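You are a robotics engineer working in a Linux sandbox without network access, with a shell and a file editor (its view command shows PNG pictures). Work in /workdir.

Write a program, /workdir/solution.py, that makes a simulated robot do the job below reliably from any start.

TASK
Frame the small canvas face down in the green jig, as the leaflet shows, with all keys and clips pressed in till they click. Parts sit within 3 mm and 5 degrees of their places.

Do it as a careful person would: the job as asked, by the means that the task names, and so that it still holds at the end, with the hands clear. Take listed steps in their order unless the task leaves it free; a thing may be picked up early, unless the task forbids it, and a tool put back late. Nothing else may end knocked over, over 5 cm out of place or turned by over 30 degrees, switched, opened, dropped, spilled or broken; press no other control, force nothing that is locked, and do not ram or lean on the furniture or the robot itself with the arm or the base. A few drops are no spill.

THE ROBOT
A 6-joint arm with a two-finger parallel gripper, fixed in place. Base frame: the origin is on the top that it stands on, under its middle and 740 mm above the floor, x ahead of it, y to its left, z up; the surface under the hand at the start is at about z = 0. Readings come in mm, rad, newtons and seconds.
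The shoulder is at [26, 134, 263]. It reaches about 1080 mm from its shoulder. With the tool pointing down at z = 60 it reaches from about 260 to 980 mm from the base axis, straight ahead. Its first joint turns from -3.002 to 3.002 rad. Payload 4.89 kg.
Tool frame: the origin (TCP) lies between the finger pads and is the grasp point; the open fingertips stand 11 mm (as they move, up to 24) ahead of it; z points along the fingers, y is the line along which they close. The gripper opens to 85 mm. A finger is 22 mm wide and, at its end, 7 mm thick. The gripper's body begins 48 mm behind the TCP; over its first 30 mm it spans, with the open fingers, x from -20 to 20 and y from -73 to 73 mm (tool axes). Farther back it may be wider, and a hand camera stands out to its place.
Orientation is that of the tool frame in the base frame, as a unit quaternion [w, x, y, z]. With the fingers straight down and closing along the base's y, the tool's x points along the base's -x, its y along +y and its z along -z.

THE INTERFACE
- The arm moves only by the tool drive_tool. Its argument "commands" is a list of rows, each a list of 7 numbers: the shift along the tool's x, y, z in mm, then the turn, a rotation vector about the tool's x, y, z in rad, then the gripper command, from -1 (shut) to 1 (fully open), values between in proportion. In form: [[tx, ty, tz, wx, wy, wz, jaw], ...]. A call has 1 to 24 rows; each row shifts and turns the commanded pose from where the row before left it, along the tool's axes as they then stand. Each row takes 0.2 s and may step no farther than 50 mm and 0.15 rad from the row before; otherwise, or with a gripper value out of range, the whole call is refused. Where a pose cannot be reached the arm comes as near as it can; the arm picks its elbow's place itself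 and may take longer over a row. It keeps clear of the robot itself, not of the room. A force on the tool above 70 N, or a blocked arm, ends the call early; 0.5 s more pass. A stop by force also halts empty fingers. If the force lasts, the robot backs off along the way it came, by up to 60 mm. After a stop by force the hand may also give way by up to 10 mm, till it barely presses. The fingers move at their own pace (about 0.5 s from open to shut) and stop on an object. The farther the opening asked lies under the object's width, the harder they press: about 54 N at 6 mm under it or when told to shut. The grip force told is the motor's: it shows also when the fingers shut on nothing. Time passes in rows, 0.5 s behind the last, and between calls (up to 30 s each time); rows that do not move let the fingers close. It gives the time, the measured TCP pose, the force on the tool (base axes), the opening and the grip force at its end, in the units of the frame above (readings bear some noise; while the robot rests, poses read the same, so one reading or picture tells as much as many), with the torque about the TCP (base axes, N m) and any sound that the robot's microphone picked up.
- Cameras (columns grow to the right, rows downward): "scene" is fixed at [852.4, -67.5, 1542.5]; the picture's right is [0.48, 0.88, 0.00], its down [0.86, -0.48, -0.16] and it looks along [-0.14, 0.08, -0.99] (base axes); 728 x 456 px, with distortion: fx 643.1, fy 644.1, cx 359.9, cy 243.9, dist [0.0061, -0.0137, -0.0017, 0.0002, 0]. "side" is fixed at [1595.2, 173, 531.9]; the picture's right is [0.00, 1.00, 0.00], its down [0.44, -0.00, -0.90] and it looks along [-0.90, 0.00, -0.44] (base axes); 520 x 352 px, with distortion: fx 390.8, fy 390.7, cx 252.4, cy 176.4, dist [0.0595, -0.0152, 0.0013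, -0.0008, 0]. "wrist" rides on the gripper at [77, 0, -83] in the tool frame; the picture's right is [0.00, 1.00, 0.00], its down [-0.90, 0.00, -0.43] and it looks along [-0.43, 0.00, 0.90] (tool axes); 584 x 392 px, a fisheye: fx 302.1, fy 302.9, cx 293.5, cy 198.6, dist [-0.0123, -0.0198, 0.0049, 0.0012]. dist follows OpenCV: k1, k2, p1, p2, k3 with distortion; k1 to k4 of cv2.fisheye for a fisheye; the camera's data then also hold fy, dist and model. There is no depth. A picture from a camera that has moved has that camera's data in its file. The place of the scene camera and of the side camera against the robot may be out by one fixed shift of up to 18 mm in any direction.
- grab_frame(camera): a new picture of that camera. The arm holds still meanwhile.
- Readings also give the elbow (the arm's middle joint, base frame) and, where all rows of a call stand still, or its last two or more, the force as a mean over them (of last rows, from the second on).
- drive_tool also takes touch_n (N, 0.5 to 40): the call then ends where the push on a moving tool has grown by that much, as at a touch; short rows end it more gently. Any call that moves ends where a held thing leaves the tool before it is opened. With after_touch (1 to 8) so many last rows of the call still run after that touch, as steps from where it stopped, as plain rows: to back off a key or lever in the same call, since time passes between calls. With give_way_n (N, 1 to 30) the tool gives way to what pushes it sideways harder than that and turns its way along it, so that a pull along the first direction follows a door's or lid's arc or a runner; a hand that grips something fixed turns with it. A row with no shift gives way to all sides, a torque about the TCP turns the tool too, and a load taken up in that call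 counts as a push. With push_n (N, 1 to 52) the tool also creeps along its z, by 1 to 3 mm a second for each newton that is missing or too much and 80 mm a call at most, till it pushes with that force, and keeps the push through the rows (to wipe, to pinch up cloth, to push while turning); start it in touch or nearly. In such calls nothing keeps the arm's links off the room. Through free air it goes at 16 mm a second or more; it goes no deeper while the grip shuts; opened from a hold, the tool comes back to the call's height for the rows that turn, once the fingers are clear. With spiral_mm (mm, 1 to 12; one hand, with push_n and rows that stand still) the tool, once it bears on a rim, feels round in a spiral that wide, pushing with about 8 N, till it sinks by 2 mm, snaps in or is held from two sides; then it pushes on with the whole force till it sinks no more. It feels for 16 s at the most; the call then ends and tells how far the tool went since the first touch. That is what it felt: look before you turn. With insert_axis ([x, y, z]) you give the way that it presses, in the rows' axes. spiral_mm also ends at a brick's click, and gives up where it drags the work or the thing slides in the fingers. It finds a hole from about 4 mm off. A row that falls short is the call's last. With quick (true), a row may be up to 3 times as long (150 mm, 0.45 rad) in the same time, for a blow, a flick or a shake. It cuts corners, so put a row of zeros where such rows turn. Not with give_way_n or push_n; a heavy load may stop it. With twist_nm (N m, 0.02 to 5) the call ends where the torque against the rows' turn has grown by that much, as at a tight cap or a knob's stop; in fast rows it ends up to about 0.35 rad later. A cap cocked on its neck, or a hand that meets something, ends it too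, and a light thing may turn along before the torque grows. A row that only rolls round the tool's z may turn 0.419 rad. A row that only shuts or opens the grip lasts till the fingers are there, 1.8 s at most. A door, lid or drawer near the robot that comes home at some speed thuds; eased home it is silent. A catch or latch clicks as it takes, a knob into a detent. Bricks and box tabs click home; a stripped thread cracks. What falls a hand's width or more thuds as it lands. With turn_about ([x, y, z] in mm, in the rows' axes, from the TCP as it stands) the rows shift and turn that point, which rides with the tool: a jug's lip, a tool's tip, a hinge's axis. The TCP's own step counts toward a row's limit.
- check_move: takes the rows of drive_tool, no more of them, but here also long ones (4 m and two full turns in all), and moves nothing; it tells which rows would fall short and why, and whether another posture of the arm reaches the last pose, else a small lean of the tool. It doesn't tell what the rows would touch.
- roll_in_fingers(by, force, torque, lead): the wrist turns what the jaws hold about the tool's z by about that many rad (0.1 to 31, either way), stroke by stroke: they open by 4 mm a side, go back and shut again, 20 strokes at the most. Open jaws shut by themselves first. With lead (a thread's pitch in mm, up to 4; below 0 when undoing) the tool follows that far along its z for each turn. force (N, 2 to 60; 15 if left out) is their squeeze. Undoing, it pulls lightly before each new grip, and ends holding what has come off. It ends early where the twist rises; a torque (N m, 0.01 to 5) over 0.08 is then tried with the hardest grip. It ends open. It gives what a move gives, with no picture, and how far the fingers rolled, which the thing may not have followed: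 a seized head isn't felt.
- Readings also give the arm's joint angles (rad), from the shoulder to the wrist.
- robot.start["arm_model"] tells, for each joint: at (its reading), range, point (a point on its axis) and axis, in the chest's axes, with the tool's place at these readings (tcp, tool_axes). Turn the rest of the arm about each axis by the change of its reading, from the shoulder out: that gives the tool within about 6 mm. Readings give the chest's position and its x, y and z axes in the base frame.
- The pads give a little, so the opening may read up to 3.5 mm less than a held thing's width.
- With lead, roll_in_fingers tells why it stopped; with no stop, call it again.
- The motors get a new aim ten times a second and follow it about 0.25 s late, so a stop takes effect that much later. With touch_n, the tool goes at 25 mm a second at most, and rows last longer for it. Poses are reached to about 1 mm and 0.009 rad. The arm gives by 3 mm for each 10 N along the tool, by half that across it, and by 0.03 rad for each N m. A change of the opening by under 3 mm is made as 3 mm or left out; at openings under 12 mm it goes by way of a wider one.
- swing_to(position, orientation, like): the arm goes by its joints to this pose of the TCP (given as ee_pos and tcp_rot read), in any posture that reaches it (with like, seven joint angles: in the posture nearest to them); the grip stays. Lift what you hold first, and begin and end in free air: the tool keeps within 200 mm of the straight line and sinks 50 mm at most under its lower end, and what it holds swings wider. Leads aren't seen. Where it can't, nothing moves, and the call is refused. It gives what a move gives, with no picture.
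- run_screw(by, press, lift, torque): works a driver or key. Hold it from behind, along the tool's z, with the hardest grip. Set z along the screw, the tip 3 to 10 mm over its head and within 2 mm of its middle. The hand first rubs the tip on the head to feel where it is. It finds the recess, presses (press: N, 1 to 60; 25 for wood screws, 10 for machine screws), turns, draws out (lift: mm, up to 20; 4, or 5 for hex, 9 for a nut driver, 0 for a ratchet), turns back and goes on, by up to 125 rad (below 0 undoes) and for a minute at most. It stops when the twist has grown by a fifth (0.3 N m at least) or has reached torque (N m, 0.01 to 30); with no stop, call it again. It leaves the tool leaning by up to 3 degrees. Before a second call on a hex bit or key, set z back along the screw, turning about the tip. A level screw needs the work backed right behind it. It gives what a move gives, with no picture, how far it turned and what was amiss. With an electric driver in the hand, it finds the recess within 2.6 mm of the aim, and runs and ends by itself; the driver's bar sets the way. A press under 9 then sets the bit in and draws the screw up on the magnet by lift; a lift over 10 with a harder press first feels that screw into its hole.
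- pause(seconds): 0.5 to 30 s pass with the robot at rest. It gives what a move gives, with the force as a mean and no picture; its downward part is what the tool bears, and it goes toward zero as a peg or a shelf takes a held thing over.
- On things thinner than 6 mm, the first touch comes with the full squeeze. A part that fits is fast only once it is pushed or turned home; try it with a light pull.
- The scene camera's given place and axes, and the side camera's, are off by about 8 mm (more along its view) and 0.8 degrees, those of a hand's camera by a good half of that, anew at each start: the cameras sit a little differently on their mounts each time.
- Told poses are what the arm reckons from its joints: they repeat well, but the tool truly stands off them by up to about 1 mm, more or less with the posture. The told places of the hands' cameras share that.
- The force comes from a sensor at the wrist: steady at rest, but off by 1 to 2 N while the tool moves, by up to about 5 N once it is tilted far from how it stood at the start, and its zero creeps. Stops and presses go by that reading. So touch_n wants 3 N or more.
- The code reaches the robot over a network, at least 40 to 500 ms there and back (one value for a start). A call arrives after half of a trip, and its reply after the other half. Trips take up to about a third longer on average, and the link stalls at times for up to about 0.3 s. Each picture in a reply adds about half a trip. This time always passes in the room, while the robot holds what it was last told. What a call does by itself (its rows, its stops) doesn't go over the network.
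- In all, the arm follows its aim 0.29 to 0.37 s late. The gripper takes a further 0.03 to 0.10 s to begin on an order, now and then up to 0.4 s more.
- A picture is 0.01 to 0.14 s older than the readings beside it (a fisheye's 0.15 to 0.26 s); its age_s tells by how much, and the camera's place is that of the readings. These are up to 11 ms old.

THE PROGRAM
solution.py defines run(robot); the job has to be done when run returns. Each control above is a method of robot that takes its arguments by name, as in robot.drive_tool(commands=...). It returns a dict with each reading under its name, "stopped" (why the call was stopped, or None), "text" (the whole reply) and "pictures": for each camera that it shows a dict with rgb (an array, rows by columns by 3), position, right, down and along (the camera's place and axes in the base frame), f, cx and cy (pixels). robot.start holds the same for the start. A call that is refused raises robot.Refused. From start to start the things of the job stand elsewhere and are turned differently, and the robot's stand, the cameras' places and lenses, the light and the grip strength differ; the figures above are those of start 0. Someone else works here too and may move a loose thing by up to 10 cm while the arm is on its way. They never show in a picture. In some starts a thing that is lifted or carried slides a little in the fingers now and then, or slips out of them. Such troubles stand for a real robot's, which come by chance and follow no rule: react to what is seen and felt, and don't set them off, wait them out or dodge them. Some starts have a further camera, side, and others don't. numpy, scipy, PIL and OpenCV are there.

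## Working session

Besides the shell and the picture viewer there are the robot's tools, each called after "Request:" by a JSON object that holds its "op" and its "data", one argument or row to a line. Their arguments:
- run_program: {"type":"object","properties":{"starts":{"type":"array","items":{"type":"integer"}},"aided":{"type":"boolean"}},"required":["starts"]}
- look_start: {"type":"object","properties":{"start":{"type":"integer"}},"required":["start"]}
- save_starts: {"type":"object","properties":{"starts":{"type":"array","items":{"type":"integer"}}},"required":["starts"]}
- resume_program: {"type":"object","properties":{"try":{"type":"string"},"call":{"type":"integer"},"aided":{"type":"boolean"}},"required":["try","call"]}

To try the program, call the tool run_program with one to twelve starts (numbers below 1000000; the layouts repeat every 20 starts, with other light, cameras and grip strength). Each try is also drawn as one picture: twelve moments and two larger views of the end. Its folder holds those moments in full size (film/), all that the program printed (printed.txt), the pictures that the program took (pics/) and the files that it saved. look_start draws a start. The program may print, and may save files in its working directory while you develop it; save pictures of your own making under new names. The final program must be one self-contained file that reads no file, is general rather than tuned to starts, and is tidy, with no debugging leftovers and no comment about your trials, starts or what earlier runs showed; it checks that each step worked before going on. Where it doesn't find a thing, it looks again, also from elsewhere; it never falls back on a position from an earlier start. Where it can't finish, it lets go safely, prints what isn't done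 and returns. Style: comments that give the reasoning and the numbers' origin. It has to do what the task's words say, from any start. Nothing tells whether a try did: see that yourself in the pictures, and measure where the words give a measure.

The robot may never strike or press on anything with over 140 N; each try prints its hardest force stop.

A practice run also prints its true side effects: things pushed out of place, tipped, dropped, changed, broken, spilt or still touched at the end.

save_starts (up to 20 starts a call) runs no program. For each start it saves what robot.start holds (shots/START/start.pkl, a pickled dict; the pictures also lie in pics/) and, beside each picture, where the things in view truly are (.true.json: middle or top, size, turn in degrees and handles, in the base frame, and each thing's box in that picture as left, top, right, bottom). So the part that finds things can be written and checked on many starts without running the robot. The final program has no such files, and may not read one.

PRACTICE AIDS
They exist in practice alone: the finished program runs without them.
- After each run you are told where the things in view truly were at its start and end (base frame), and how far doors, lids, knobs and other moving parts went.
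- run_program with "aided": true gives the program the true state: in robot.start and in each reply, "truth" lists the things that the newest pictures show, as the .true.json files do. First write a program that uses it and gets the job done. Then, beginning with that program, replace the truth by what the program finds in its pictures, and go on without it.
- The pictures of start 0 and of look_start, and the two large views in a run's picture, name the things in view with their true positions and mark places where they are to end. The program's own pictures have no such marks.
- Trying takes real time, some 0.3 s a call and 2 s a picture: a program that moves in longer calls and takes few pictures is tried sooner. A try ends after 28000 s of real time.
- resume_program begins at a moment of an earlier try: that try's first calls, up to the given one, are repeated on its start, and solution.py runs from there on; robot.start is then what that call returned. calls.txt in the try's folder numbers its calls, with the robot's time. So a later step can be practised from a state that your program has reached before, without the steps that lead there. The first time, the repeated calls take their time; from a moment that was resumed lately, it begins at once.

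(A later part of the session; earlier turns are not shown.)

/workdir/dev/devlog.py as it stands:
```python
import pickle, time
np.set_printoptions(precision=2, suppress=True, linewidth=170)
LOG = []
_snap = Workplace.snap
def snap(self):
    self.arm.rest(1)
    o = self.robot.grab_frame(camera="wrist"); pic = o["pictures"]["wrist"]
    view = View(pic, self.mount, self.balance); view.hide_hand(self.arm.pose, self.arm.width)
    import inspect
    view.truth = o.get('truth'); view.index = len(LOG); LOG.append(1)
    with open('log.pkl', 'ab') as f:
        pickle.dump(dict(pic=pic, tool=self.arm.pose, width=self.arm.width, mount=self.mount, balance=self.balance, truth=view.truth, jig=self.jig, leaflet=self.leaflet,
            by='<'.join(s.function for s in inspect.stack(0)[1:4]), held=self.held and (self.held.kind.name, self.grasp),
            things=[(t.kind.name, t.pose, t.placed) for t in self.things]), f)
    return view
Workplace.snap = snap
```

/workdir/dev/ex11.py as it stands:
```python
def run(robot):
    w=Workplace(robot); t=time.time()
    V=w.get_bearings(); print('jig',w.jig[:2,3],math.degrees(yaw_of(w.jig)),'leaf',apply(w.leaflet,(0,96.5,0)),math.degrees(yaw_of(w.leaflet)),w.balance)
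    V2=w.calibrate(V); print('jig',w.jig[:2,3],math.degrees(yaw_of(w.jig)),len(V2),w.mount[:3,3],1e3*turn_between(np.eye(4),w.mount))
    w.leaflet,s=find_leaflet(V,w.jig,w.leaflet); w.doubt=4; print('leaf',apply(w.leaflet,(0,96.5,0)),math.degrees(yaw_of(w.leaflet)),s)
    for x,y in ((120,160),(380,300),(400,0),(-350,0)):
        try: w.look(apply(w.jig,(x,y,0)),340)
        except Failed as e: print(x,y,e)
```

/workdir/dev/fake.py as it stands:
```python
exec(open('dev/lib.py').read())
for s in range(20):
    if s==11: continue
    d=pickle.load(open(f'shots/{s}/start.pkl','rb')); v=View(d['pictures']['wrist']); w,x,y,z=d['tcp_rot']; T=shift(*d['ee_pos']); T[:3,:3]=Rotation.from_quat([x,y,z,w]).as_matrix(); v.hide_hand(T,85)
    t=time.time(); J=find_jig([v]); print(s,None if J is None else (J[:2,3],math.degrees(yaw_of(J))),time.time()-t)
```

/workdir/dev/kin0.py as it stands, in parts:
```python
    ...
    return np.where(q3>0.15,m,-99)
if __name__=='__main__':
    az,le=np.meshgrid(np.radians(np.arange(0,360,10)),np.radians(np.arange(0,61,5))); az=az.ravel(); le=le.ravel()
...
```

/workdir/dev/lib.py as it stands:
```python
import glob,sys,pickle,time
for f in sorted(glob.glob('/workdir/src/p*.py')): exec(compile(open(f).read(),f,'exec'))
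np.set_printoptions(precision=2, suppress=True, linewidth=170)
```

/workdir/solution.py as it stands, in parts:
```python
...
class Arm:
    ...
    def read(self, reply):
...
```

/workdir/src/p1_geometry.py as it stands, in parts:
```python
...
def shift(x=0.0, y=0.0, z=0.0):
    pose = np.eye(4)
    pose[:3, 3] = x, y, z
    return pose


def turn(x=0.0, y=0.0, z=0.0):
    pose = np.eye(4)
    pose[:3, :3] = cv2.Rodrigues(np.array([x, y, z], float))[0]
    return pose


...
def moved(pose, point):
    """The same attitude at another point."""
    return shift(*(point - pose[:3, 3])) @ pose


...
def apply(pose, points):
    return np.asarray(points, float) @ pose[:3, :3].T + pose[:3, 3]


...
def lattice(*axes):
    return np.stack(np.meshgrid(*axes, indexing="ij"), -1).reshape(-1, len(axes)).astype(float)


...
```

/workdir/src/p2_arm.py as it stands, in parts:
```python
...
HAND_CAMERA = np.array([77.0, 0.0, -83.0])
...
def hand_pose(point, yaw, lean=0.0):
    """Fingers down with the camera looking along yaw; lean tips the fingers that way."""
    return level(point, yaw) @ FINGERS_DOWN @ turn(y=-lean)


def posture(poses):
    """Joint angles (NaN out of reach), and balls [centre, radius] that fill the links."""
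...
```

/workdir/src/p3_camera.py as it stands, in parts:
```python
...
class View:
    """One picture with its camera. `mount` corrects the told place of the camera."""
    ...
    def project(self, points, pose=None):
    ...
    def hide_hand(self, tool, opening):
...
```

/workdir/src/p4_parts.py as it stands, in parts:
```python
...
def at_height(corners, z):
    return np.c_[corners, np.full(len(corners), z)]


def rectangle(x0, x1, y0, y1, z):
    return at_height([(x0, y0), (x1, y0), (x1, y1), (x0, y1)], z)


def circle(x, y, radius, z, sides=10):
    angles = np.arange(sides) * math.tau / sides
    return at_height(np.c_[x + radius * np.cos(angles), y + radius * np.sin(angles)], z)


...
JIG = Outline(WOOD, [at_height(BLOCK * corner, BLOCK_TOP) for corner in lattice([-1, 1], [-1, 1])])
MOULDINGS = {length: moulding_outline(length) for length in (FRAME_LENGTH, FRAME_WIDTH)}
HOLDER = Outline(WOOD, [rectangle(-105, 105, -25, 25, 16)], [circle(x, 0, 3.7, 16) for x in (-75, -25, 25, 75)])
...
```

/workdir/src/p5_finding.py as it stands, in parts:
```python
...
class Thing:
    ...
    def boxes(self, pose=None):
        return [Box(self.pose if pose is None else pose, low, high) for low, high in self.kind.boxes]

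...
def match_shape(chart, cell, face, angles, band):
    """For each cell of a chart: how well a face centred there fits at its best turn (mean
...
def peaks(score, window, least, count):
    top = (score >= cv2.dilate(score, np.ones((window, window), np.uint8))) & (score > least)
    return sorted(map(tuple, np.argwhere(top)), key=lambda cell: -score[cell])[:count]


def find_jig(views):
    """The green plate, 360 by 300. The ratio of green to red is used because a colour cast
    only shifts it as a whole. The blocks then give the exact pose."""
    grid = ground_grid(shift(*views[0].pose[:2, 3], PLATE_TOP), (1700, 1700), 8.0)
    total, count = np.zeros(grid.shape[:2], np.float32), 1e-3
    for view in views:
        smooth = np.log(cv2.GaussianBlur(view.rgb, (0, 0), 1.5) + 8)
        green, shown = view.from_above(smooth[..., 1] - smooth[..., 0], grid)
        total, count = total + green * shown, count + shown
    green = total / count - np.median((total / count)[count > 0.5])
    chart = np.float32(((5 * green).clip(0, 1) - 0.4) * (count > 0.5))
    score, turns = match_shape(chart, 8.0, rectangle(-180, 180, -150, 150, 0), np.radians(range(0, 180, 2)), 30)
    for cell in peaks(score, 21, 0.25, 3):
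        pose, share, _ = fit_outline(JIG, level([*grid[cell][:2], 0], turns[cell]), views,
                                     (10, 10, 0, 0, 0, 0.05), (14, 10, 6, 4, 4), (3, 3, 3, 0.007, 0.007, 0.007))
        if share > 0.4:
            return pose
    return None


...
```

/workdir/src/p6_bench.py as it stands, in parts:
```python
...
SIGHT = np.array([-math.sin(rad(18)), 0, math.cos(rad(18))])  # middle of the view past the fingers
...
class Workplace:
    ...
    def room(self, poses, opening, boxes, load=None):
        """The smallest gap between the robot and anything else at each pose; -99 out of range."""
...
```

View /workdir/view/a.png

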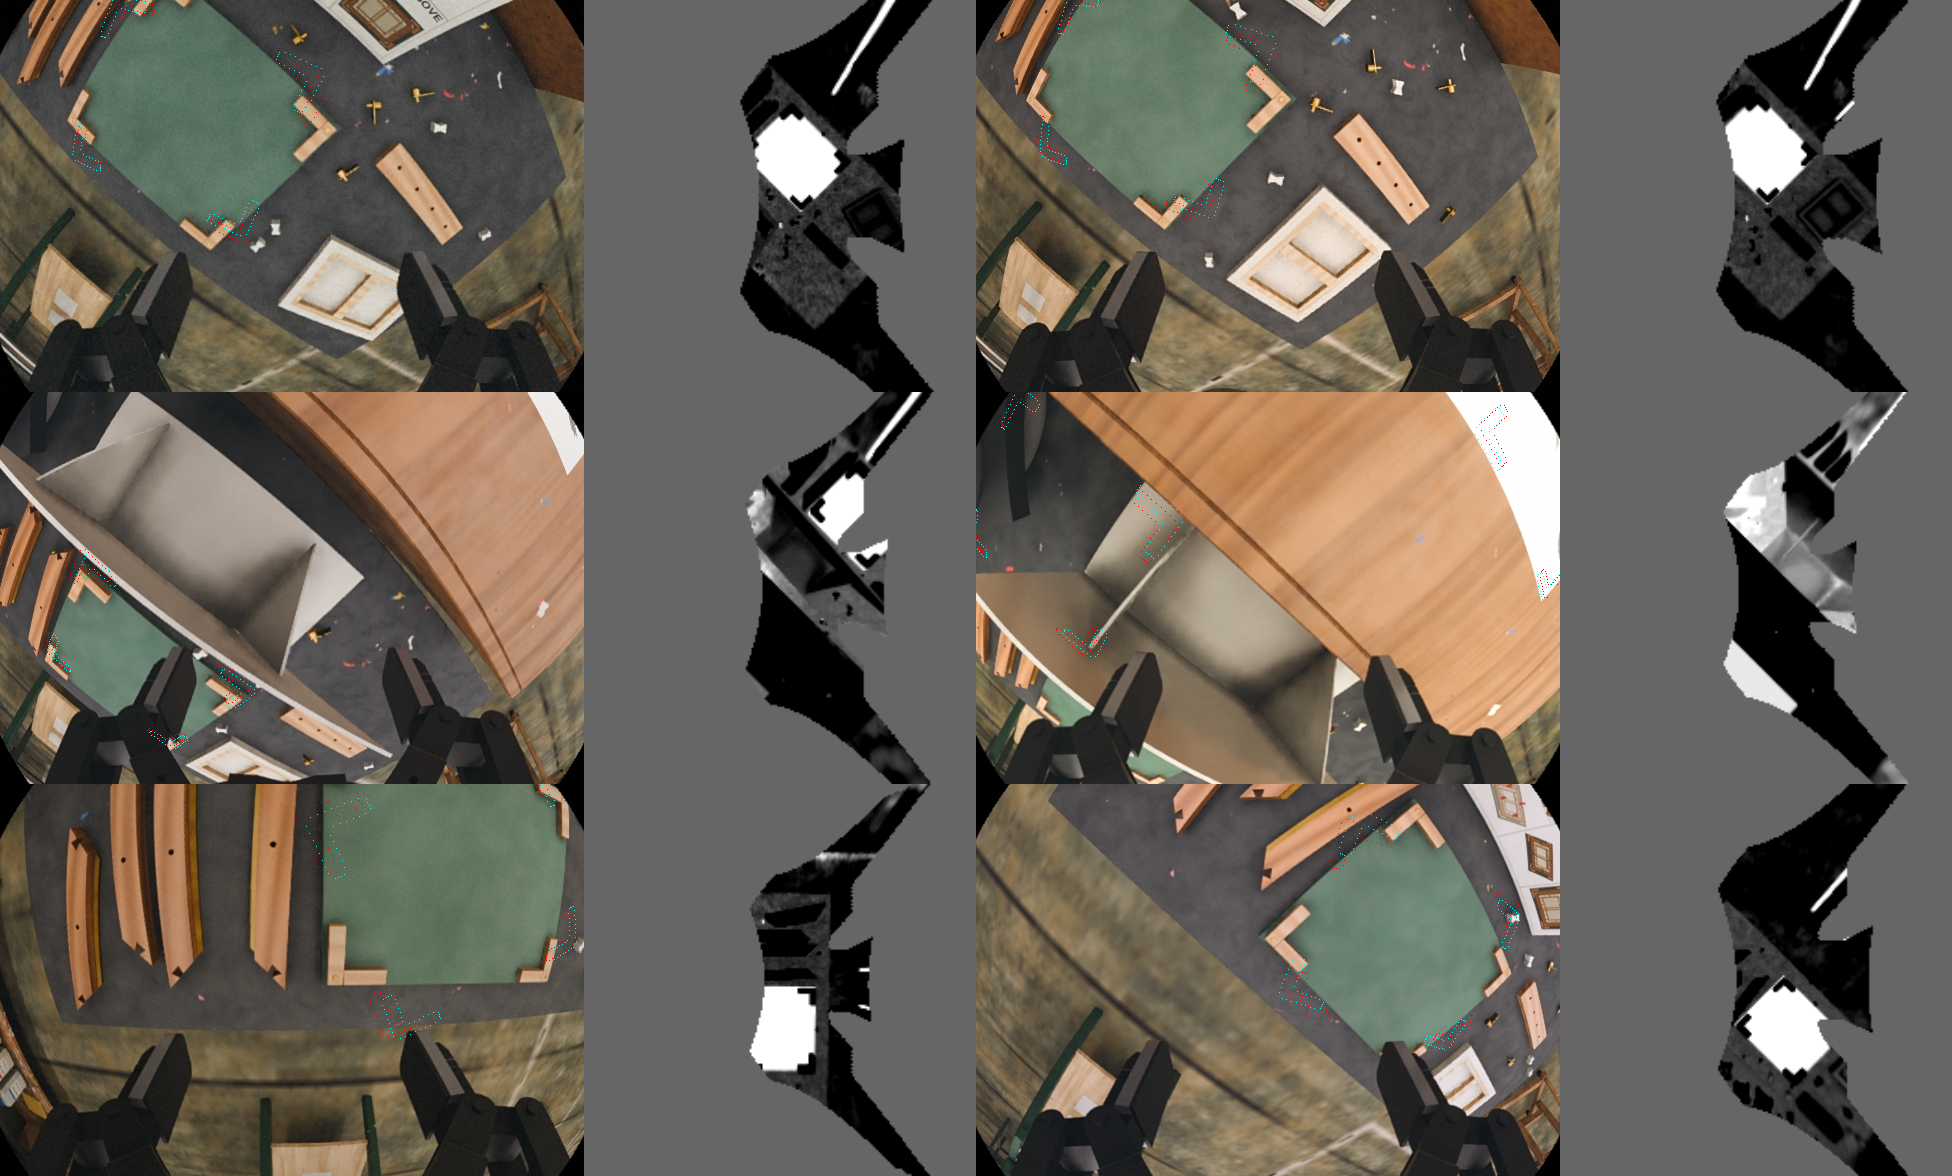

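```bash
cd /workdir && python3 - <<'EOF'
s=open('src/p5_finding.py').read()
s=s.replace("match_shape(chart, 8.0, rectangle(-180, 180, -150, 150, 0), np.radians(range(0, 180, 2)), 30)","match_shape(chart, 8.0, GREEN_FACE, np.radians(range(0, 180, 2)), 20)")
s=s.replace("for cell in peaks(score, 21, 0.25, 3):","for cell in peaks(score, 21, 0.4, 3):")
s=s.replace("if share > 0.4:\n            return pose","if share > 0.45:\n            return pose")
open('src/p5_finding.py','w').write(s)
s=open('src/p4_parts.py').read()
s=s.replace("""MOULDINGS = {""","""NOTCH = np.array([(180, 75.8), (155.8, 75.8), (155.8, 125.8), (105.8, 125.8), (105.8, 150)])
GREEN_FACE = at_height(np.vstack([NOTCH, NOTCH[::-1] * [-1, 1], -NOTCH, NOTCH[::-1] * [1, -1]]), 0)
MOULDINGS = {""")
open('src/p4_parts.py','w').write(s)
EOF
python3 dev/fake.py; cat src/p*.py dev/devlog.py dev/ex11.py > solution.py
```

```text
0 (array([595.57, 109.48]), 45.278236022346746) 0.18422889709472656
1 (array([600.75, 108.78]), 44.88469843349423) 0.18251347541809082
2 (array([557.77,  73.3 ]), 45.18809360099661) 0.1839885711669922
3 None 0.1779191493988037
4 None 0.179978609085083
5 None 0.16419625282287598
6 None 0.172835111618042
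7 None 0.1633293628692627
8 (array([602.66, 110.65]), 45.15425208335379) 0.172806978225708
9 (array([343.48, 497.16]), 90.34709819237071) 0.1380150318145752
10 None 0.12003111839294434
12 None 0.13692474365234375
13 (array([591.04, 110.58]), 45.1595507440504) 0.1481313705444336
14 (array([336.74, 499.56]), 90.64317690280548) 0.1418912410736084
15 (array([597.6 , 110.36]), 44.453251162097615) 0.12856698036193848
16 None 0.1172933578491211
17 (array([599.44, 110.64]), 44.71684962386746) 0.12708425521850586
18 None 0.1164391040802002
19 (array([553.45, 147.13]), 45.2771003359966) 0.12484860420227051
```

Request:
{"op": "run_program", "data": {
  "starts": [0,1,2,3,4,5,6,7],
  "aided": true
}}

```text
start 0: the program ran to its end; ended at 80 s after 55 calls; force stops 0; side effects: none; picture: runs/015_start0/film.png
truly, at the start (base frame, mm): long frame moulding middle [391.0, -26.0, 12.0], turned 136.0 degrees; short frame moulding middle [298.0, -134.0, 12.0], turned 134.0 degrees; long frame moulding middle [387.0, -135.0, 12.0], turned -46.0 degrees; short frame moulding middle [267.0, -258.0, 12.0], turned -25.0 degrees; small canvas middle [940.0, 392.0, 9.0], turned -121.0 degrees; dovetail key middle [782.0, 244.0, 8.0], turned -44.0 degrees; canvas clip middle [482.0, 278.0, 7.0], turned -42.0 degrees; dovetail key middle [807.0, 645.0, 8.0], turned 75.0 degrees; canvas clip middle [686.0, 357.0, 7.0], turned -128.0 degrees; dovetail key middle [816.0, 212.0, 8.0], turned 86.0 degrees; canvas clip middle [594.0, 388.0, 7.0], turned 110.0 degrees; dovetail key middle [610.0, 496.0, 8.0], turned 46.0 degrees; canvas clip middle [561.0, 464.0, 7.0], turned -150.0 degrees; leaflet middle [310.0, 310.0, 133.0], turned 48.0 degrees; clip holder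 middle [728.0, 488.0, 8.0], turned 45.0 degrees
truly, at the end (base frame, mm): long frame moulding middle [391.0, -26.0, 12.0], turned 136.0 degrees; short frame moulding middle [298.0, -134.0, 12.0], turned 134.0 degrees; long frame moulding middle [387.0, -135.0, 12.0], turned -46.0 degrees; short frame moulding middle [267.0, -258.0, 12.0], turned -25.0 degrees; small canvas middle [940.0, 392.0, 9.0], turned -121.0 degrees; dovetail key middle [782.0, 244.0, 8.0], turned -44.0 degrees; canvas clip middle [482.0, 278.0, 7.0], turned -42.0 degrees; dovetail key middle [807.0, 645.0, 8.0], turned 75.0 degrees; canvas clip middle [686.0, 357.0, 7.0], turned -128.0 degrees; dovetail key middle [816.0, 212.0, 8.0], turned 86.0 degrees; canvas clip middle [594.0, 388.0, 7.0], turned 110.0 degrees; dovetail key middle [610.0, 496.0, 8.0], turned 46.0 degrees; canvas clip middle [561.0, 464.0, 7.0], turned -150.0 degrees; clip holder middle [728.0, 488.0, 8.0], turned 45.0 degrees
jig [598.3 109.9] 45.31685079721463 leaf [310.57 307.23   0.  ] 47.76078087416952 [0.9  0.92 0.94]
jig [597.43 109.67] 45.004206405371384 10 [0.46 0.15 3.15] [ 0.25 -7.8   1.02]
leaf [310.29 309.29   0.  ] 47.922919838129346 1.0
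-350 0 no place to look from

start 1: the program ran to its end; ended at 87 s after 56 calls; force stops 0; side effects: none; picture: runs/015_start1/film.png
truly, at the start (base frame, mm): long frame moulding middle [392.0, -24.0, 12.0], turned 141.0 degrees; short frame moulding middle [331.0, -181.0, 12.0], turned 136.0 degrees; long frame moulding middle [345.0, -98.0, 12.0], turned -42.0 degrees; short frame moulding middle [276.0, -253.0, 12.0], turned -35.0 degrees; small canvas middle [886.0, 344.0, 9.0], turned 44.0 degrees; dovetail key middle [693.0, 319.0, 8.0], turned 103.0 degrees; canvas clip middle [662.0, 358.0, 7.0], turned 154.0 degrees; dovetail key middle [737.0, 271.0, 8.0], turned 137.0 degrees; canvas clip middle [955.0, 524.0, 7.0], turned -43.0 degrees; dovetail key middle [605.0, 370.0, 8.0], turned 84.0 degrees; canvas clip middle [636.0, 527.0, 7.0], turned -133.0 degrees; dovetail key middle [826.0, 623.0, 8.0], turned 102.0 degrees; canvas clip middle [501.0, 332.0, 7.0], turned -67.0 degrees; leaflet middle [337.0, 370.0, 133.0], turned 45.0 degrees
truly, at the end (base frame, mm): long frame moulding middle [392.0, -24.0, 12.0], turned 141.0 degrees; short frame moulding middle [331.0, -181.0, 12.0], turned 136.0 degrees; long frame moulding middle [345.0, -98.0, 12.0], turned -42.0 degrees; short frame moulding middle [276.0, -253.0, 12.0], turned -35.0 degrees; small canvas middle [886.0, 344.0, 9.0], turned 44.0 degrees; dovetail key middle [693.0, 319.0, 8.0], turned 103.0 degrees; canvas clip middle [662.0, 358.0, 7.0], turned 154.0 degrees; dovetail key middle [737.0, 271.0, 8.0], turned 137.0 degrees; canvas clip middle [955.0, 524.0, 7.0], turned -43.0 degrees; dovetail key middle [605.0, 370.0, 8.0], turned 84.0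 degrees; canvas clip middle [636.0, 527.0, 7.0], turned -133.0 degrees; dovetail key middle [826.0, 623.0, 8.0], turned 102.0 degrees; canvas clip middle [501.0, 332.0, 7.0], turned -67.0 degrees
jig [596.52 109.76] 44.91560183301344 leaf [337.37 368.3    0.  ] 44.0131679095399 [0.82 0.87 0.92]
jig [596.55 109.67] 44.92726226294405 10 [-0.7  -1.32 -6.4 ] [-3.83  4.49  1.56]
leaf [336.52 370.29   0.  ] 45.04968035124878 1.0

start 2: the program ran to its end; ended at 48 s after 44 calls; force stops 0; side effects: none; picture: runs/015_start2/film.png
truly, at the start (base frame, mm): long frame moulding middle [396.0, -88.0, 12.0], turned 139.0 degrees; short frame moulding middle [273.0, -205.0, 12.0], turned -44.0 degrees; long frame moulding middle [306.0, -115.0, 12.0], turned -42.0 degrees; short frame moulding middle [252.0, -322.0, 12.0], turned -46.0 degrees; small canvas middle [864.0, 338.0, 9.0], turned 139.0 degrees; dovetail key middle [703.0, 279.0, 8.0], turned -150.0 degrees; canvas clip middle [523.0, 416.0, 7.0], turned -67.0 degrees; dovetail key middle [857.0, 163.0, 8.0], turned -45.0 degrees; canvas clip middle [546.0, 543.0, 7.0], turned 34.0 degrees; dovetail key middle [458.0, 228.0, 8.0], turned 167.0 degrees; canvas clip middle [772.0, 594.0, 7.0], turned 73.0 degrees; dovetail key middle [558.0, 455.0, 8.0], turned -53.0 degrees; canvas clip middle [596.0, 342.0, 7.0], turned 177.0 degrees; clip holder middle [693.0, 453.0, 8.0], turned 45.0 degrees; leaflet middle [279.0, 229.0, 133.0], turned 54.0 degrees
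truly, at the end (base frame, mm): long frame moulding middle [396.0, -88.0, 12.0], turned 139.0 degrees; short frame moulding middle [273.0, -205.0, 12.0], turned -44.0 degrees; long frame moulding middle [306.0, -115.0, 12.0], turned -42.0 degrees; short frame moulding middle [252.0, -322.0, 12.0], turned -46.0 degrees; small canvas middle [864.0, 338.0, 9.0], turned 139.0 degrees; dovetail key middle [703.0, 279.0, 8.0], turned -150.0 degrees; canvas clip middle [523.0, 416.0, 7.0], turned -67.0 degrees; dovetail key middle [857.0, 163.0, 8.0], turned -45.0 degrees; canvas clip middle [546.0, 543.0, 7.0], turned 34.0 degrees; dovetail key middle [458.0, 228.0, 8.0], turned 167.0 degrees; canvas clip middle [772.0, 594.0, 7.0], turned 73.0 degrees; dovetail key middle [558.0, 455.0, 8.0], turned -53.0 degrees; canvas clip middle [596.0, 342.0, 7.0], turned 177.0 degrees; clip holder middle [693.0, 453.0, 8.0], turned 45.0 degrees
jig [563.45  73.54] 45.19182430882185 leaf [280.47 227.7    0.  ] 57.892473418933996 [0.77 0.84 0.88]
jig [562.72  73.41] 44.978339379204655 8 [-0.99  0.6   7.49] [-7.32  6.22  5.52]
leaf [279.71 228.37   0.  ] 54.50870940248263 0.9375
-350 0 no place to look from

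start 3: the program ran to its end; ended at 95 s after 64 calls; force stops 0; side effects: none; picture: runs/015_start3/film.png
truly, at the start (base frame, mm): long frame moulding middle [409.0, -15.0, 12.0], turned 137.0 degrees; short frame moulding middle [318.0, -176.0, 12.0], turned 132.0 degrees; long frame moulding middle [323.0, -67.0, 12.0], turned -49.0 degrees; short frame moulding middle [231.0, -244.0, 12.0], turned -58.0 degrees; small canvas middle [865.0, 347.0, 9.0], turned 44.0 degrees; dovetail key middle [492.0, 309.0, 8.0], turned 71.0 degrees; canvas clip middle [455.0, 497.0, 7.0], turned 23.0 degrees; dovetail key middle [551.0, 406.0, 8.0], turned -131.0 degrees; canvas clip middle [796.0, 489.0, 7.0], turned -42.0 degrees; dovetail key middle [684.0, 315.0, 8.0], turned 42.0 degrees; canvas clip middle [612.0, 654.0, 7.0], turned 99.0 degrees; dovetail key middle [837.0, 634.0, 8.0], turned -113.0 degrees; canvas clip middle [927.0, 541.0, 7.0], turned -34.0 degrees; leaflet middle [297.0, 334.0, 133.0], turned 48.0 degrees; proof sheet middle [0.0, 707.0, 160.0], its own corners [[179.0, 738.0, 160.0], [31.0, 886.0, 160.0], [-179.0, 676.0, 160.0], [-31.0, 528.0, 160.0]], 100% lying open
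truly, at the end (base frame, mm): long frame moulding middle [409.0, -15.0, 12.0], turned 137.0 degrees; short frame moulding middle [318.0, -176.0, 12.0], turned 132.0 degrees; long frame moulding middle [323.0, -67.0, 12.0], turned -49.0 degrees; short frame moulding middle [231.0, -244.0, 12.0], turned -58.0 degrees; small canvas middle [865.0, 347.0, 9.0], turned 44.0 degrees; dovetail key middle [492.0, 309.0, 8.0], turned 71.0 degrees; canvas clip middle [455.0, 497.0, 7.0], turned -141.0 degrees; dovetail key middle [551.0, 406.0, 8.0], turned -131.0 degrees; canvas clip middle [796.0, 489.0, 7.0], turned -42.0 degrees; dovetail key middle [684.0, 315.0, 8.0], turned 42.0 degrees; canvas clip middle [612.0, 654.0, 7.0], turned 99.0 degrees; dovetail key middle [837.0, 634.0, 8.0], turned -113.0 degrees; canvas clip middle [927.0, 541.0, 7.0], turned -34.0 degrees; clip holder middle [693.0, 523.0, 8.0], turned 45.0 degrees
jig [562.02 145.3 ] 44.98069441884539 leaf [302.69 332.24   0.  ] 47.609139978118584 [0.79 0.85 0.87]
jig [561.92 145.39] 44.99607027987556 10 [ 1.44 -3.   -9.6 ] [-0.67  6.38  0.56]
leaf [297.36 334.29   0.  ] 48.43232882112411 1.0
-350 0 no place to look from

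start 4: the program ran to its end; ended at 77 s after 58 calls; force stops 0; side effects: none; picture: runs/015_start4/film.png
truly, at the start (base frame, mm): long frame moulding middle [397.0, 1.0, 12.0], turned 134.0 degrees; short frame moulding middle [295.0, -144.0, 12.0], turned 133.0 degrees; long frame moulding middle [349.0, -76.0, 12.0], turned -41.0 degrees; short frame moulding middle [278.0, -290.0, 12.0], turned -32.0 degrees; small canvas middle [917.0, 339.0, 9.0], turned -145.0 degrees; dovetail key middle [653.0, 364.0, 8.0], turned -10.0 degrees; canvas clip middle [500.0, 469.0, 7.0], turned 49.0 degrees; dovetail key middle [842.0, 476.0, 8.0], turned -50.0 degrees; canvas clip middle [707.0, 645.0, 7.0], turned -108.0 degrees; dovetail key middle [888.0, 545.0, 8.0], turned 97.0 degrees; canvas clip middle [811.0, 193.0, 7.0], turned 69.0 degrees; dovetail key middle [505.0, 575.0, 8.0], turned 30.0 degrees; canvas clip middle [765.0, 409.0, 7.0], turned -133.0 degrees; leaflet middle [297.0, 297.0, 133.0], turned 41.0 degrees; mounted print middle [105.0, 642.0, 56.0], turned 137.0 degrees; proof sheet middle [35.0, 672.0, 160.0], its own corners [[214.0, 703.0, 160.0], [66.0, 851.0, 160.0], [-144.0, 641.0, 160.0], [4.0, 493.0, 160.0]], 100% lying open
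truly, at the end (base frame, mm): long frame moulding middle [397.0, 1.0, 12.0], turned 134.0 degrees; short frame moulding middle [295.0, -144.0, 12.0], turned 133.0 degrees; long frame moulding middle [349.0, -76.0, 12.0], turned -41.0 degrees; short frame moulding middle [278.0, -290.0, 12.0], turned -32.0 degrees; small canvas middle [917.0, 339.0, 9.0], turned -145.0 degrees; dovetail key middle [653.0, 364.0, 8.0], turned -10.0 degrees; canvas clip middle [500.0, 469.0, 7.0], turned 49.0 degrees; dovetail key middle [842.0, 476.0, 8.0], turned -50.0 degrees; canvas clip middle [707.0, 645.0, 7.0], turned -108.0 degrees; dovetail key middle [888.0, 545.0, 8.0], turned 97.0 degrees; canvas clip middle [811.0, 193.0, 7.0], turned 69.0 degrees; dovetail key middle [505.0, 575.0, 8.0], turned 30.0 degrees; canvas clip middle [765.0, 409.0, 7.0], turned -133.0 degrees; clip holder middle [728.0, 488.0, 8.0], turned 45.0 degrees
jig [597.22 109.91] 44.92046261239276 leaf [297.71 298.38   0.  ] 40.77743182585094 [0.86 0.95 1.01]
jig [597.08 109.89] 44.90372367227062 8 [ 0.56 -2.36 -0.44] [-2.48 -0.94 -0.85]
leaf [297.03 297.95   0.  ] 41.02774523196594 0.9575471698113207
-350 0 no place to look from

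start 5: the program ran to its end; ended at 101 s after 80 calls; force stops 0; side effects: none; picture: runs/015_start5/film.png
truly, at the start (base frame, mm): long frame moulding middle [418.0, -32.0, 12.0], turned -43.0 degrees; short frame moulding middle [366.0, -205.0, 12.0], turned 141.0 degrees; long frame moulding middle [402.0, -110.0, 12.0], turned -44.0 degrees; short frame moulding middle [215.0, -228.0, 12.0], turned -40.0 degrees; small canvas middle [917.0, 346.0, 9.0], turned 39.0 degrees; dovetail key middle [494.0, 330.0, 8.0], turned -20.0 degrees; canvas clip middle [762.0, 434.0, 7.0], turned -97.0 degrees; dovetail key middle [715.0, 293.0, 8.0], turned 30.0 degrees; canvas clip middle [597.0, 450.0, 7.0], turned 140.0 degrees; dovetail key middle [546.0, 588.0, 8.0], turned -75.0 degrees; canvas clip middle [566.0, 529.0, 7.0], turned -126.0 degrees; dovetail key middle [694.0, 334.0, 8.0], turned 135.0 degrees; canvas clip middle [788.0, 644.0, 7.0], turned -57.0 degrees; leaflet middle [337.0, 370.0, 133.0], turned 45.0 degrees; proof sheet middle [35.0, 672.0, 160.0], its own corners [[215.0, 703.0, 160.0], [66.0, 851.0, 160.0], [-144.0, 641.0, 160.0], [5.0, 493.0, 160.0]], 100% lying open
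truly, at the end (base frame, mm): long frame moulding middle [418.0, -32.0, 12.0], turned -43.0 degrees; short frame moulding middle [366.0, -205.0, 12.0], turned 141.0 degrees; long frame moulding middle [402.0, -110.0, 12.0], turned -44.0 degrees; short frame moulding middle [215.0, -228.0, 12.0], turned -40.0 degrees; small canvas middle [917.0, 346.0, 9.0], turned 39.0 degrees; dovetail key middle [494.0, 330.0, 8.0], turned -20.0 degrees; canvas clip middle [762.0, 434.0, 7.0], turned -97.0 degrees; dovetail key middle [715.0, 293.0, 8.0], turned 30.0 degrees; canvas clip middle [597.0, 450.0, 7.0], turned 140.0 degrees; dovetail key middle [546.0, 588.0, 8.0], turned -75.0 degrees; canvas clip middle [566.0, 529.0, 7.0], turned -126.0 degrees; dovetail key middle [694.0, 334.0, 8.0], turned 135.0 degrees; canvas clip middle [788.0, 644.0, 7.0], turned -57.0 degrees
jig [596.06 109.52] 44.6324222954644 leaf [337.84 372.42   0.  ] 44.505746855656575 [0.73 0.78 0.85]
jig [597.2  110.27] 45.013365948991925 10 [ 3.63 -4.09  2.36] [ -3.88  -4.83 -10.42]
leaf [336.73 370.74   0.  ] 45.03826532760773 0.9945945945945946

start 6: the program ran to its end; ended at 69 s after 37 calls; force stops 0; side effects: none; picture: runs/015_start6/film.png
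truly, at the start (base frame, mm): long frame moulding middle [292.0, 162.0, 12.0], turned -178.0 degrees; short frame moulding middle [379.0, 12.0, 12.0], turned -179.0 degrees; long frame moulding middle [339.0, 84.0, 12.0], turned -4.0 degrees; short frame moulding middle [389.0, -88.0, 12.0], turned 17.0 degrees; small canvas middle [430.0, 815.0, 9.0], turned -66.0 degrees; dovetail key middle [512.0, 633.0, 8.0], turned -28.0 degrees; canvas clip middle [434.0, 635.0, 7.0], turned -68.0 degrees; dovetail key middle [331.0, 621.0, 8.0], turned 121.0 degrees; canvas clip middle [237.0, 875.0, 7.0], turned -157.0 degrees; dovetail key middle [20.0, 736.0, 8.0], turned 114.0 degrees; canvas clip middle [141.0, 499.0, 7.0], turned 57.0 degrees; dovetail key middle [241.0, 665.0, 8.0], turned -160.0 degrees; canvas clip middle [267.0, 721.0, 7.0], turned -75.0 degrees
truly, at the end (base frame, mm): long frame moulding middle [292.0, 162.0, 12.0], turned -178.0 degrees; short frame moulding middle [379.0, 12.0, 12.0], turned -179.0 degrees; long frame moulding middle [339.0, 84.0, 12.0], turned -4.0 degrees; short frame moulding middle [389.0, -88.0, 12.0], turned 17.0 degrees; small canvas middle [430.0, 815.0, 9.0], turned -66.0 degrees; dovetail key middle [512.0, 633.0, 8.0], turned -28.0 degrees; canvas clip middle [434.0, 635.0, 7.0], turned -68.0 degrees; dovetail key middle [331.0, 621.0, 8.0], turned 121.0 degrees; canvas clip middle [237.0, 875.0, 7.0], turned -157.0 degrees; dovetail key middle [20.0, 736.0, 8.0], turned 114.0 degrees; canvas clip middle [141.0, 499.0, 7.0], turned 57.0 degrees; dovetail key middle [241.0, 665.0, 8.0], turned -160.0 degrees; canvas clip middle [267.0, 721.0, 7.0], turned -75.0 degrees
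jig [344.4  398.37] 90.48609636431588 leaf [-27.24 396.77   0.  ] 90.75808928885105 [0.65 0.74 0.86]
jig [344.87 399.44] 89.937940301825 5 [ 3.28  1.01 -7.08] [-5.6  -1.06  7.35]
leaf [-22.88 399.59   0.  ] 89.63948302182676 0.9789473684210527

start 7: the program ran to its end; ended at 61 s after 36 calls; force stops 0; side effects: none; picture: runs/015_start7/film.png
truly, at the start (base frame, mm): long frame moulding middle [356.0, 168.0, 12.0], turned -173.0 degrees; short frame moulding middle [339.0, -2.0, 12.0], turned 179.0 degrees; long frame moulding middle [378.0, 75.0, 12.0], turned -5.0 degrees; short frame moulding middle [379.0, -104.0, 12.0], turned -16.0 degrees; small canvas middle [400.0, 809.0, 9.0], turned 91.0 degrees; dovetail key middle [477.0, 635.0, 8.0], turned -69.0 degrees; canvas clip middle [149.0, 414.0, 7.0], turned -80.0 degrees; dovetail key middle [279.0, 799.0, 8.0], turned 97.0 degrees; canvas clip middle [53.0, 695.0, 7.0], turned -40.0 degrees; dovetail key middle [153.0, 566.0, 8.0], turned -16.0 degrees; canvas clip middle [173.0, 744.0, 17.0], turned 74.0 degrees; dovetail key middle [209.0, 833.0, 8.0], turned -75.0 degrees; canvas clip middle [292.0, 618.0, 7.0], turned -93.0 degrees
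truly, at the end (base frame, mm): long frame moulding middle [356.0, 168.0, 12.0], turned -173.0 degrees; short frame moulding middle [339.0, -2.0, 12.0], turned 179.0 degrees; long frame moulding middle [378.0, 75.0, 12.0], turned -5.0 degrees; short frame moulding middle [379.0, -104.0, 12.0], turned -16.0 degrees; small canvas middle [400.0, 809.0, 9.0], turned 91.0 degrees; dovetail key middle [477.0, 635.0, 8.0], turned -69.0 degrees; canvas clip middle [149.0, 414.0, 7.0], turned -80.0 degrees; dovetail key middle [279.0, 799.0, 8.0], turned 97.0 degrees; canvas clip middle [53.0, 695.0, 7.0], turned -40.0 degrees; dovetail key middle [153.0, 566.0, 8.0], turned -16.0 degrees; canvas clip middle [173.0, 744.0, 17.0], turned 74.0 degrees; dovetail key middle [209.0, 833.0, 8.0], turned -75.0 degrees; canvas clip middle [292.0, 618.0, 7.0], turned -93.0 degrees
jig [343.73 399.34] 90.19805007674418 leaf [-24.   408.07   0.  ] 89.71086581841915 [0.73 0.81 0.88]
jig [345.33 399.73] 90.00954380366645 5 [ 3.11  0.94 11.51] [ 2.12 -2.9   0.81]
leaf [-15.91 403.41   0.  ] 89.6132528530482 0.6909090909090909
```

```bash
cd /workdir && cat > dev/logs.py <<'EOF'
exec(open('/workdir/dev/lib.py').read())
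import os
def load(run):
    L=[]
    with open(f'/workdir/runs/{run}/log.pkl','rb') as f:
        while True:
            try: L.append(pickle.load(f))
            except EOFError: return L
def mkview(e,last=None):
    last=last or e
    v=View(e['pic'],last['mount'],last['balance']); v.hide_hand(e['tool'],e['width']); v.truth=e['truth']; v.e=e; return v
def bgr(v): return v.rgb.clip(0,255).astype(np.uint8)[...,::-1].copy()
def dots(im,v,P,c):
    for p in v.project(np.asarray(P)): cv2.circle(im,tuple(int(x) for x in p.round()),0,c,1)
def sheet(ims,cols,name='a',scale=1):
    ims=list(ims)
    while len(ims)%cols: ims.append(np.zeros_like(ims[0]))
    m=np.vstack([np.hstack(ims[k:k+cols]) for k in range(0,len(ims),cols)])
    cv2.imwrite(f'/workdir/view/{name}.jpg',cv2.resize(m,None,fx=scale,fy=scale,interpolation=cv2.INTER_AREA if scale<1 else cv2.INTER_CUBIC),[1,90])
def label(im,t): cv2.putText(im,str(t),(5,20),0,0.6,(0,255,255),2); return im
if __name__=='__main__' and len(sys.argv)>1 and sys.argv[0].endswith('logs.py'):
    L=load(sys.argv[1]); idx=eval(sys.argv[2]) if len(sys.argv)>2 else range(len(L))
    sheet([label(bgr(mkview(L[i])),f"{i} {L[i]['by'][:40]}") for i in idx],int(sys.argv[3]) if len(sys.argv)>3 else 4,scale=float(sys.argv[4]) if len(sys.argv)>4 else .7)
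EOF
python3 dev/logs.py 015_start6; cat dev/kin0.py | head -40; cat runs/015_start6/calls.txt | cut -c1-150 | tail -25
```

```text
import numpy as np, math, json, glob, pickle
from scipy.spatial.transform import Rotation as Rot
def things(s):
    out=[]
    for f in glob.glob(f'/workdir/shots/{s}/pics/*.true.json'):
        for t in json.load(open(f))['things']:
            if not any(o['name']==t['name'] and o['centre']==t['centre'] for o in out): out.append(t)
    return out
def ik(p,z):
    W=p-242*z-[60,0,263]; rho=np.hypot(W[...,0],W[...,1]); q1=np.arctan2(W[...,1],W[...,0])-np.arcsin(np.clip(134/rho,-1,1))
    e=np.stack([np.cos(q1),np.sin(q1),0*q1],-1); n=np.stack([-np.sin(q1),np.cos(q1),0*q1],-1)
    d=np.cross(z,n); d/=np.linalg.norm(d,axis=-1,keepdims=True)
    V=W-100*d; r=np.sum(V*e,-1); h=V[...,2]; c=(r*r+h*h-425**2-392**2)/(2*425*392)
    q3=np.arccos(np.clip(c,-1,1)); q2=np.arctan2(r,h)-np.arctan2(392*np.sin(q3),425+392*np.cos(q3))
    return q1,q2,q3,e,n,d
def board_dist(P,L):
    c,a=L; u=np.array([math.cos(a),math.sin(a),0]); b=np.array([-u[1],u[0],0]); f=np.array([c[0],c[1],0])-96.5*b
    s=(b*137+[0,0,265])/298.3; D=P-f
    return np.linalg.norm(D-np.clip(D@u,-210,210)[...,None]*u-np.clip(D@s,0,298.3)[...,None]*s,axis=-1)
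def clear(p,z,L,shoulder=True):
    q1,q2,q3,e,n,d=ik(p,z); S=np.array([60,0,263.]); up=np.array([0,0,1.])
    ua=e*np.sin(q2)[...,None]+up*np.cos(q2)[...,None]; E=S+425*ua; W=p-242*z; V=W-100*d
    caps=[(S+138*n,S+138*n+400*ua,42),(E+27*n,E+147*n,55),(E+7*n,V-127*n,38),(V-140*n,V,40),(V,W+10*d,40),(W-20*z,p-100*z,40),(p-90*z,p-50*z,30),(p-50*z,p+10*z,14)]
    if shoulder: caps.append((S+38*n,S+158*n,60))
    t=np.linspace(0,1,21)[:,None,None]
    m=np.min([board_dist(A+t*(B-A),L).min(0)-r for A,B,r in caps],0)
    return np.where(q3>0.15,m,-99)
if __name__=='__main__':
    az,le=np.meshgrid(np.radians(np.arange(0,360,10)),np.radians(np.arange(0,61,5))); az=az.ravel(); le=le.ravel()
    Z=np.stack([np.sin(le)*np.cos(az),np.sin(le)*np.sin(az),-np.cos(le)],-1)
    for s in range(20):
        T=things(s); lf=[t for t in T if t['name']=='leaflet']
        if not lf: print(s,'no leaflet',len(T)); continue
        c=np.array(lf[0]['centre'][:2]); a=math.radians(lf[0]['yaw']); u=np.array([math.cos(a),math.sin(a)])
        ph=np.radians(np.arange(-80,70,2)); n=np.stack([-np.sin(ph),np.cos(ph),0*ph],-1)
        def sweep(L): return min(board_dist(np.array([60,0,263.])+n*k,L).min() for k in (100,130,158))-60
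        need=next(d for d in range(0,300,5) if sweep((c+u*d,a))>=8)
        row=[]
        for t in T:
            if t['name'] in('dovetail key','canvas clip','small canvas'):
13 32.4 s check_move
14 36.8 s drive_tool
15 41.1 s drive_tool
16 42.1 s drive_tool
17 42.4 s grab_frame
18 45.4 s check_move
19 48.2 s drive_tool
20 49.3 s drive_tool
21 49.5 s grab_frame
22 50.4 s check_move
23 52.6 s drive_tool
24 53.7 s drive_tool
25 53.9 s grab_frame
26 54.3 s check_move
27 56.7 s drive_tool
28 57.9 s drive_tool
29 58.1 s grab_frame
30 58.5 s check_move
31 61.0 s drive_tool
32 62.0 s drive_tool
33 62.3 s grab_frame
34 62.7 s check_move
35 67.1 s drive_tool
36 68.2 s drive_tool
37 68.4 s grab_frame
```

View /workdir/view/a.jpg

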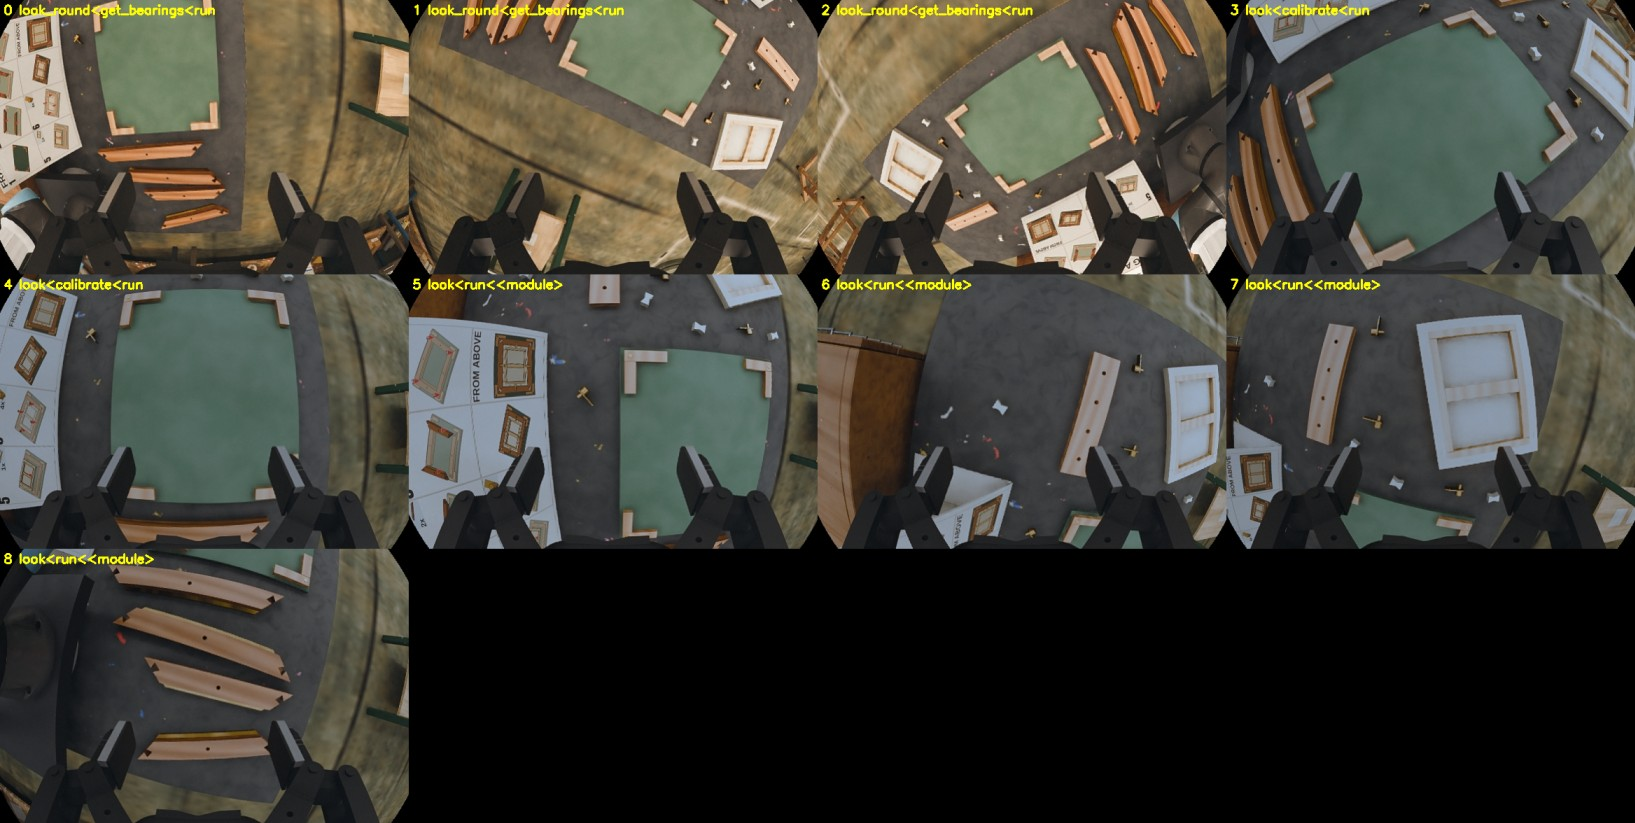

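```bash
cd /workdir && cat > dev/sim.py <<'EOF'
# kinematic stand-in for planning tests
exec(open('/workdir/dev/logs.py').read().split("if __name__")[0])
class FakeRobot:
    class Refused(Exception): pass
    def __init__(s,T): s.T=T.copy(); s.w=85.; s.t=0; s.start=s.reply()
    def reply(s):
        x,y,z,w=Rotation.from_matrix(s.T[:3,:3]).as_quat()
        return dict(tcp_rot=[w,x,y,z],ee_pos=s.T[:3,3].tolist(),wrist_force=[0,0,0],moment=[0,0,0],gripper_width=s.w,stopped=None,text='')
    def drive_tool(s,commands,**k):
        for r in commands: s.T=s.T@shift(*r[:3])@turn(*r[3:6]); s.w=(r[6]+1)*42.5; s.t+=.2
        s.t+=.9; return s.reply()
    def check_move(s,commands): return dict(text='')
def place(run,i=-1):
    e=load(run)[i]; w=Workplace(FakeRobot(e['tool'])); w.jig=e['jig']; w.leaflet=e['leaflet']; w.doubt=4; w.snap=lambda:None; return w
EOF
cat > dev/t1.py <<'EOF'
exec(open('dev/sim.py').read())
for run,spots in(('015_start6',[((0,0),300),((140,110),150),((140,-110),150)]),('015_start0',[((-350,0),340)])):
  w=place(run,2+(run[-1]=='0')*8); w.doubt=15
  if w.jig is None: e=load(run)[-1]; w.jig=e['jig']; w.leaflet=e['leaflet']
  for (x,y),span in spots:
    point=apply(w.jig,(x,y,22)); poses=[]
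    for heading, lean in lattice(np.radians(range(0, 360, 30)), np.radians([-55, -42, -30, -18, -5, 8, 22])):
        pose = hand_pose((0, 0, 0), heading, lean); poses.append(moved(pose, point - pose[:3, :3] @ (HAND_CAMERA + span * SIGHT)))
    print(run,x,y); print(w.room(poses,85,w.boxes()).reshape(-1,7).T.round()); print(posture(np.array(poses))[0][3::14])
EOF
python3 dev/t1.py
```

```text
015_start6 0 0
[[ -2. -11.   6.  20.  34.  45. -13. -99. -99.  50.  50.  24.]
 [ -5. -10.   3.  26.  45.  50.  50. -99. -99.  50.  38.  15.]
 [ -8. -10.   1.  18.  33.  41.  33. -99.  -3.  19.  16.   4.]
 [-11.  -9.  -3.   7.  15.  17.  10. -99. -11.  -6.  -4.  -7.]
 [ -9.  -8.  -7.  -6.  -5.  -5.  -6. -99.  -9. -10. -10. -10.]
 [  1.  -6. -11. -10. -10. -10. -11. -99.  -5.   1.   5.   6.]
 [ 25.  -1.  -7.   9.   9.  -0.  -9. -99. -99.  14.  27.  33.]]
[[ 0.54  0.28  1.81  1.82  1.41  0.52]
 [ 0.75  0.37  1.68  1.75  1.66 -0.28]
 [ 0.91  0.26  1.89  2.02  1.86 -1.17]
 [ 0.87  0.04  2.25  2.5   1.81 -2.3 ]
 [ 0.55 -0.1   2.41  2.59  1.42  2.66]
 [ 0.4   0.05  2.17  2.17  1.26  1.44]]
015_start6 140 110
[[ -7.   4.   4.   4.   9. -26. -59. -59. -99. -11.  -9. -11.]
 [ -4.  11.  18.  17.  24.  22. -24. -23. -99.  -8. -11. -10.]
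 [  0.  13.  26.  26.  35.  39.  31.  31. -99.   0.  -8.  -7.]
 [  7.  17.  30.  34.  39.  43.  39.  43. -99.  10.   2.   2.]
 [ 18.  23.  29.  36.  41.  43.  42.  36. -99.  21.  16.  16.]
 [ 31.  30.  29.  28.  27.  26.  27.  28. -99.  31.  32.  32.]
 [ 47.  41.  28.  17.  10.   9.  13.  20. -99.  38.  43.  46.]]
[[ 0.85  0.61  1.81  2.2   1.34  0.82]
 [ 1.02  0.72  1.55  1.96  1.58 -0.02]
 [ 1.19  0.67  1.68  2.15  1.82 -0.88]
 [ 1.22  0.55  2.05  2.71  1.87 -1.93]
 [ 1.01  0.49  2.31  3.11  1.56  3.11]
 [ 0.8   0.48  2.19  2.76  1.27  1.86]]
015_start6 140 -110
[[-10. -99. -99. -99.   4.   4.   4. -99. -11.   3.   4.  -3.]
 [-11.  -8.   4.  17.  18.  18.  18. -99. -11.  -4.  -2.  -7.]
 [-11.  -7.   2.  14.  23.  27.  21. -99. -10.  -9.  -7. -10.]
 [-10.  -6.   1.   8.  15.  16.  11. -99.  -8. -11. -11. -11.]
 [ -8.  -5.  -2.   2.   4.   4.   2. -99.  -6.  -8.  -9.  -9.]
 [ -3.  -3.  -4.  -5.  -5.  -5.  -5. -99.  -3.  -3.  -2.  -2.]
 [  5.  -1.  -7. -10. -11. -10.  -9. -99. -99.   5.   8.   9.]]
[[ 0.63  0.84  1.34  1.92  1.39  0.6 ]
 [ 0.79  0.93  1.15  1.77  1.65 -0.25]
 [ 0.91  0.81  1.43  2.12  1.86 -1.17]
 [ 0.88  0.67  1.85  2.72  1.81 -2.29]
 [ 0.67  0.61  2.02  2.92  1.46  2.78]
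 [ 0.55  0.66  1.78  2.45  1.26  1.59]]
015_start0 -350 0
[[-39. -21.   8.  40. -99. -99. -99.  50.  50.  50.  22. -18.]
 [-39. -28. -10.   6. -99. -99. -99.  50.  50.  50.  21. -15.]
 [-35. -37. -28. -26. -99. -99.  50.  50.  50.  50.  19. -11.]
 [-23. -34. -38. -34. -99.  13.  47.  50.  50.  37.  15.  -5.]
 [  4.   2.   2.   4. -99.  11.  14.  15.  15.  13.   9.   6.]
 [ 42.  50.  48.  32. -99. -99. -18. -28. -31. -25.  -2.  19.]
 [ 50.  50.  50.  50. -99. -99. -34. -38. -30. -29. -99. -99.]]
[[-0.64 -0.08  2.11  1.77  1.76 -0.61]
 [-0.48 -0.29  2.34  2.03  1.88 -1.53]
 [-0.76 -0.72  2.61  2.19  1.66 -2.87]
 [-1.35 -0.84  2.57  1.81  1.26  1.8 ]
 [-1.23 -0.37  2.33  1.75  1.33  0.84]
 [-0.93 -0.11  2.11  1.69  1.53  0.12]]
```

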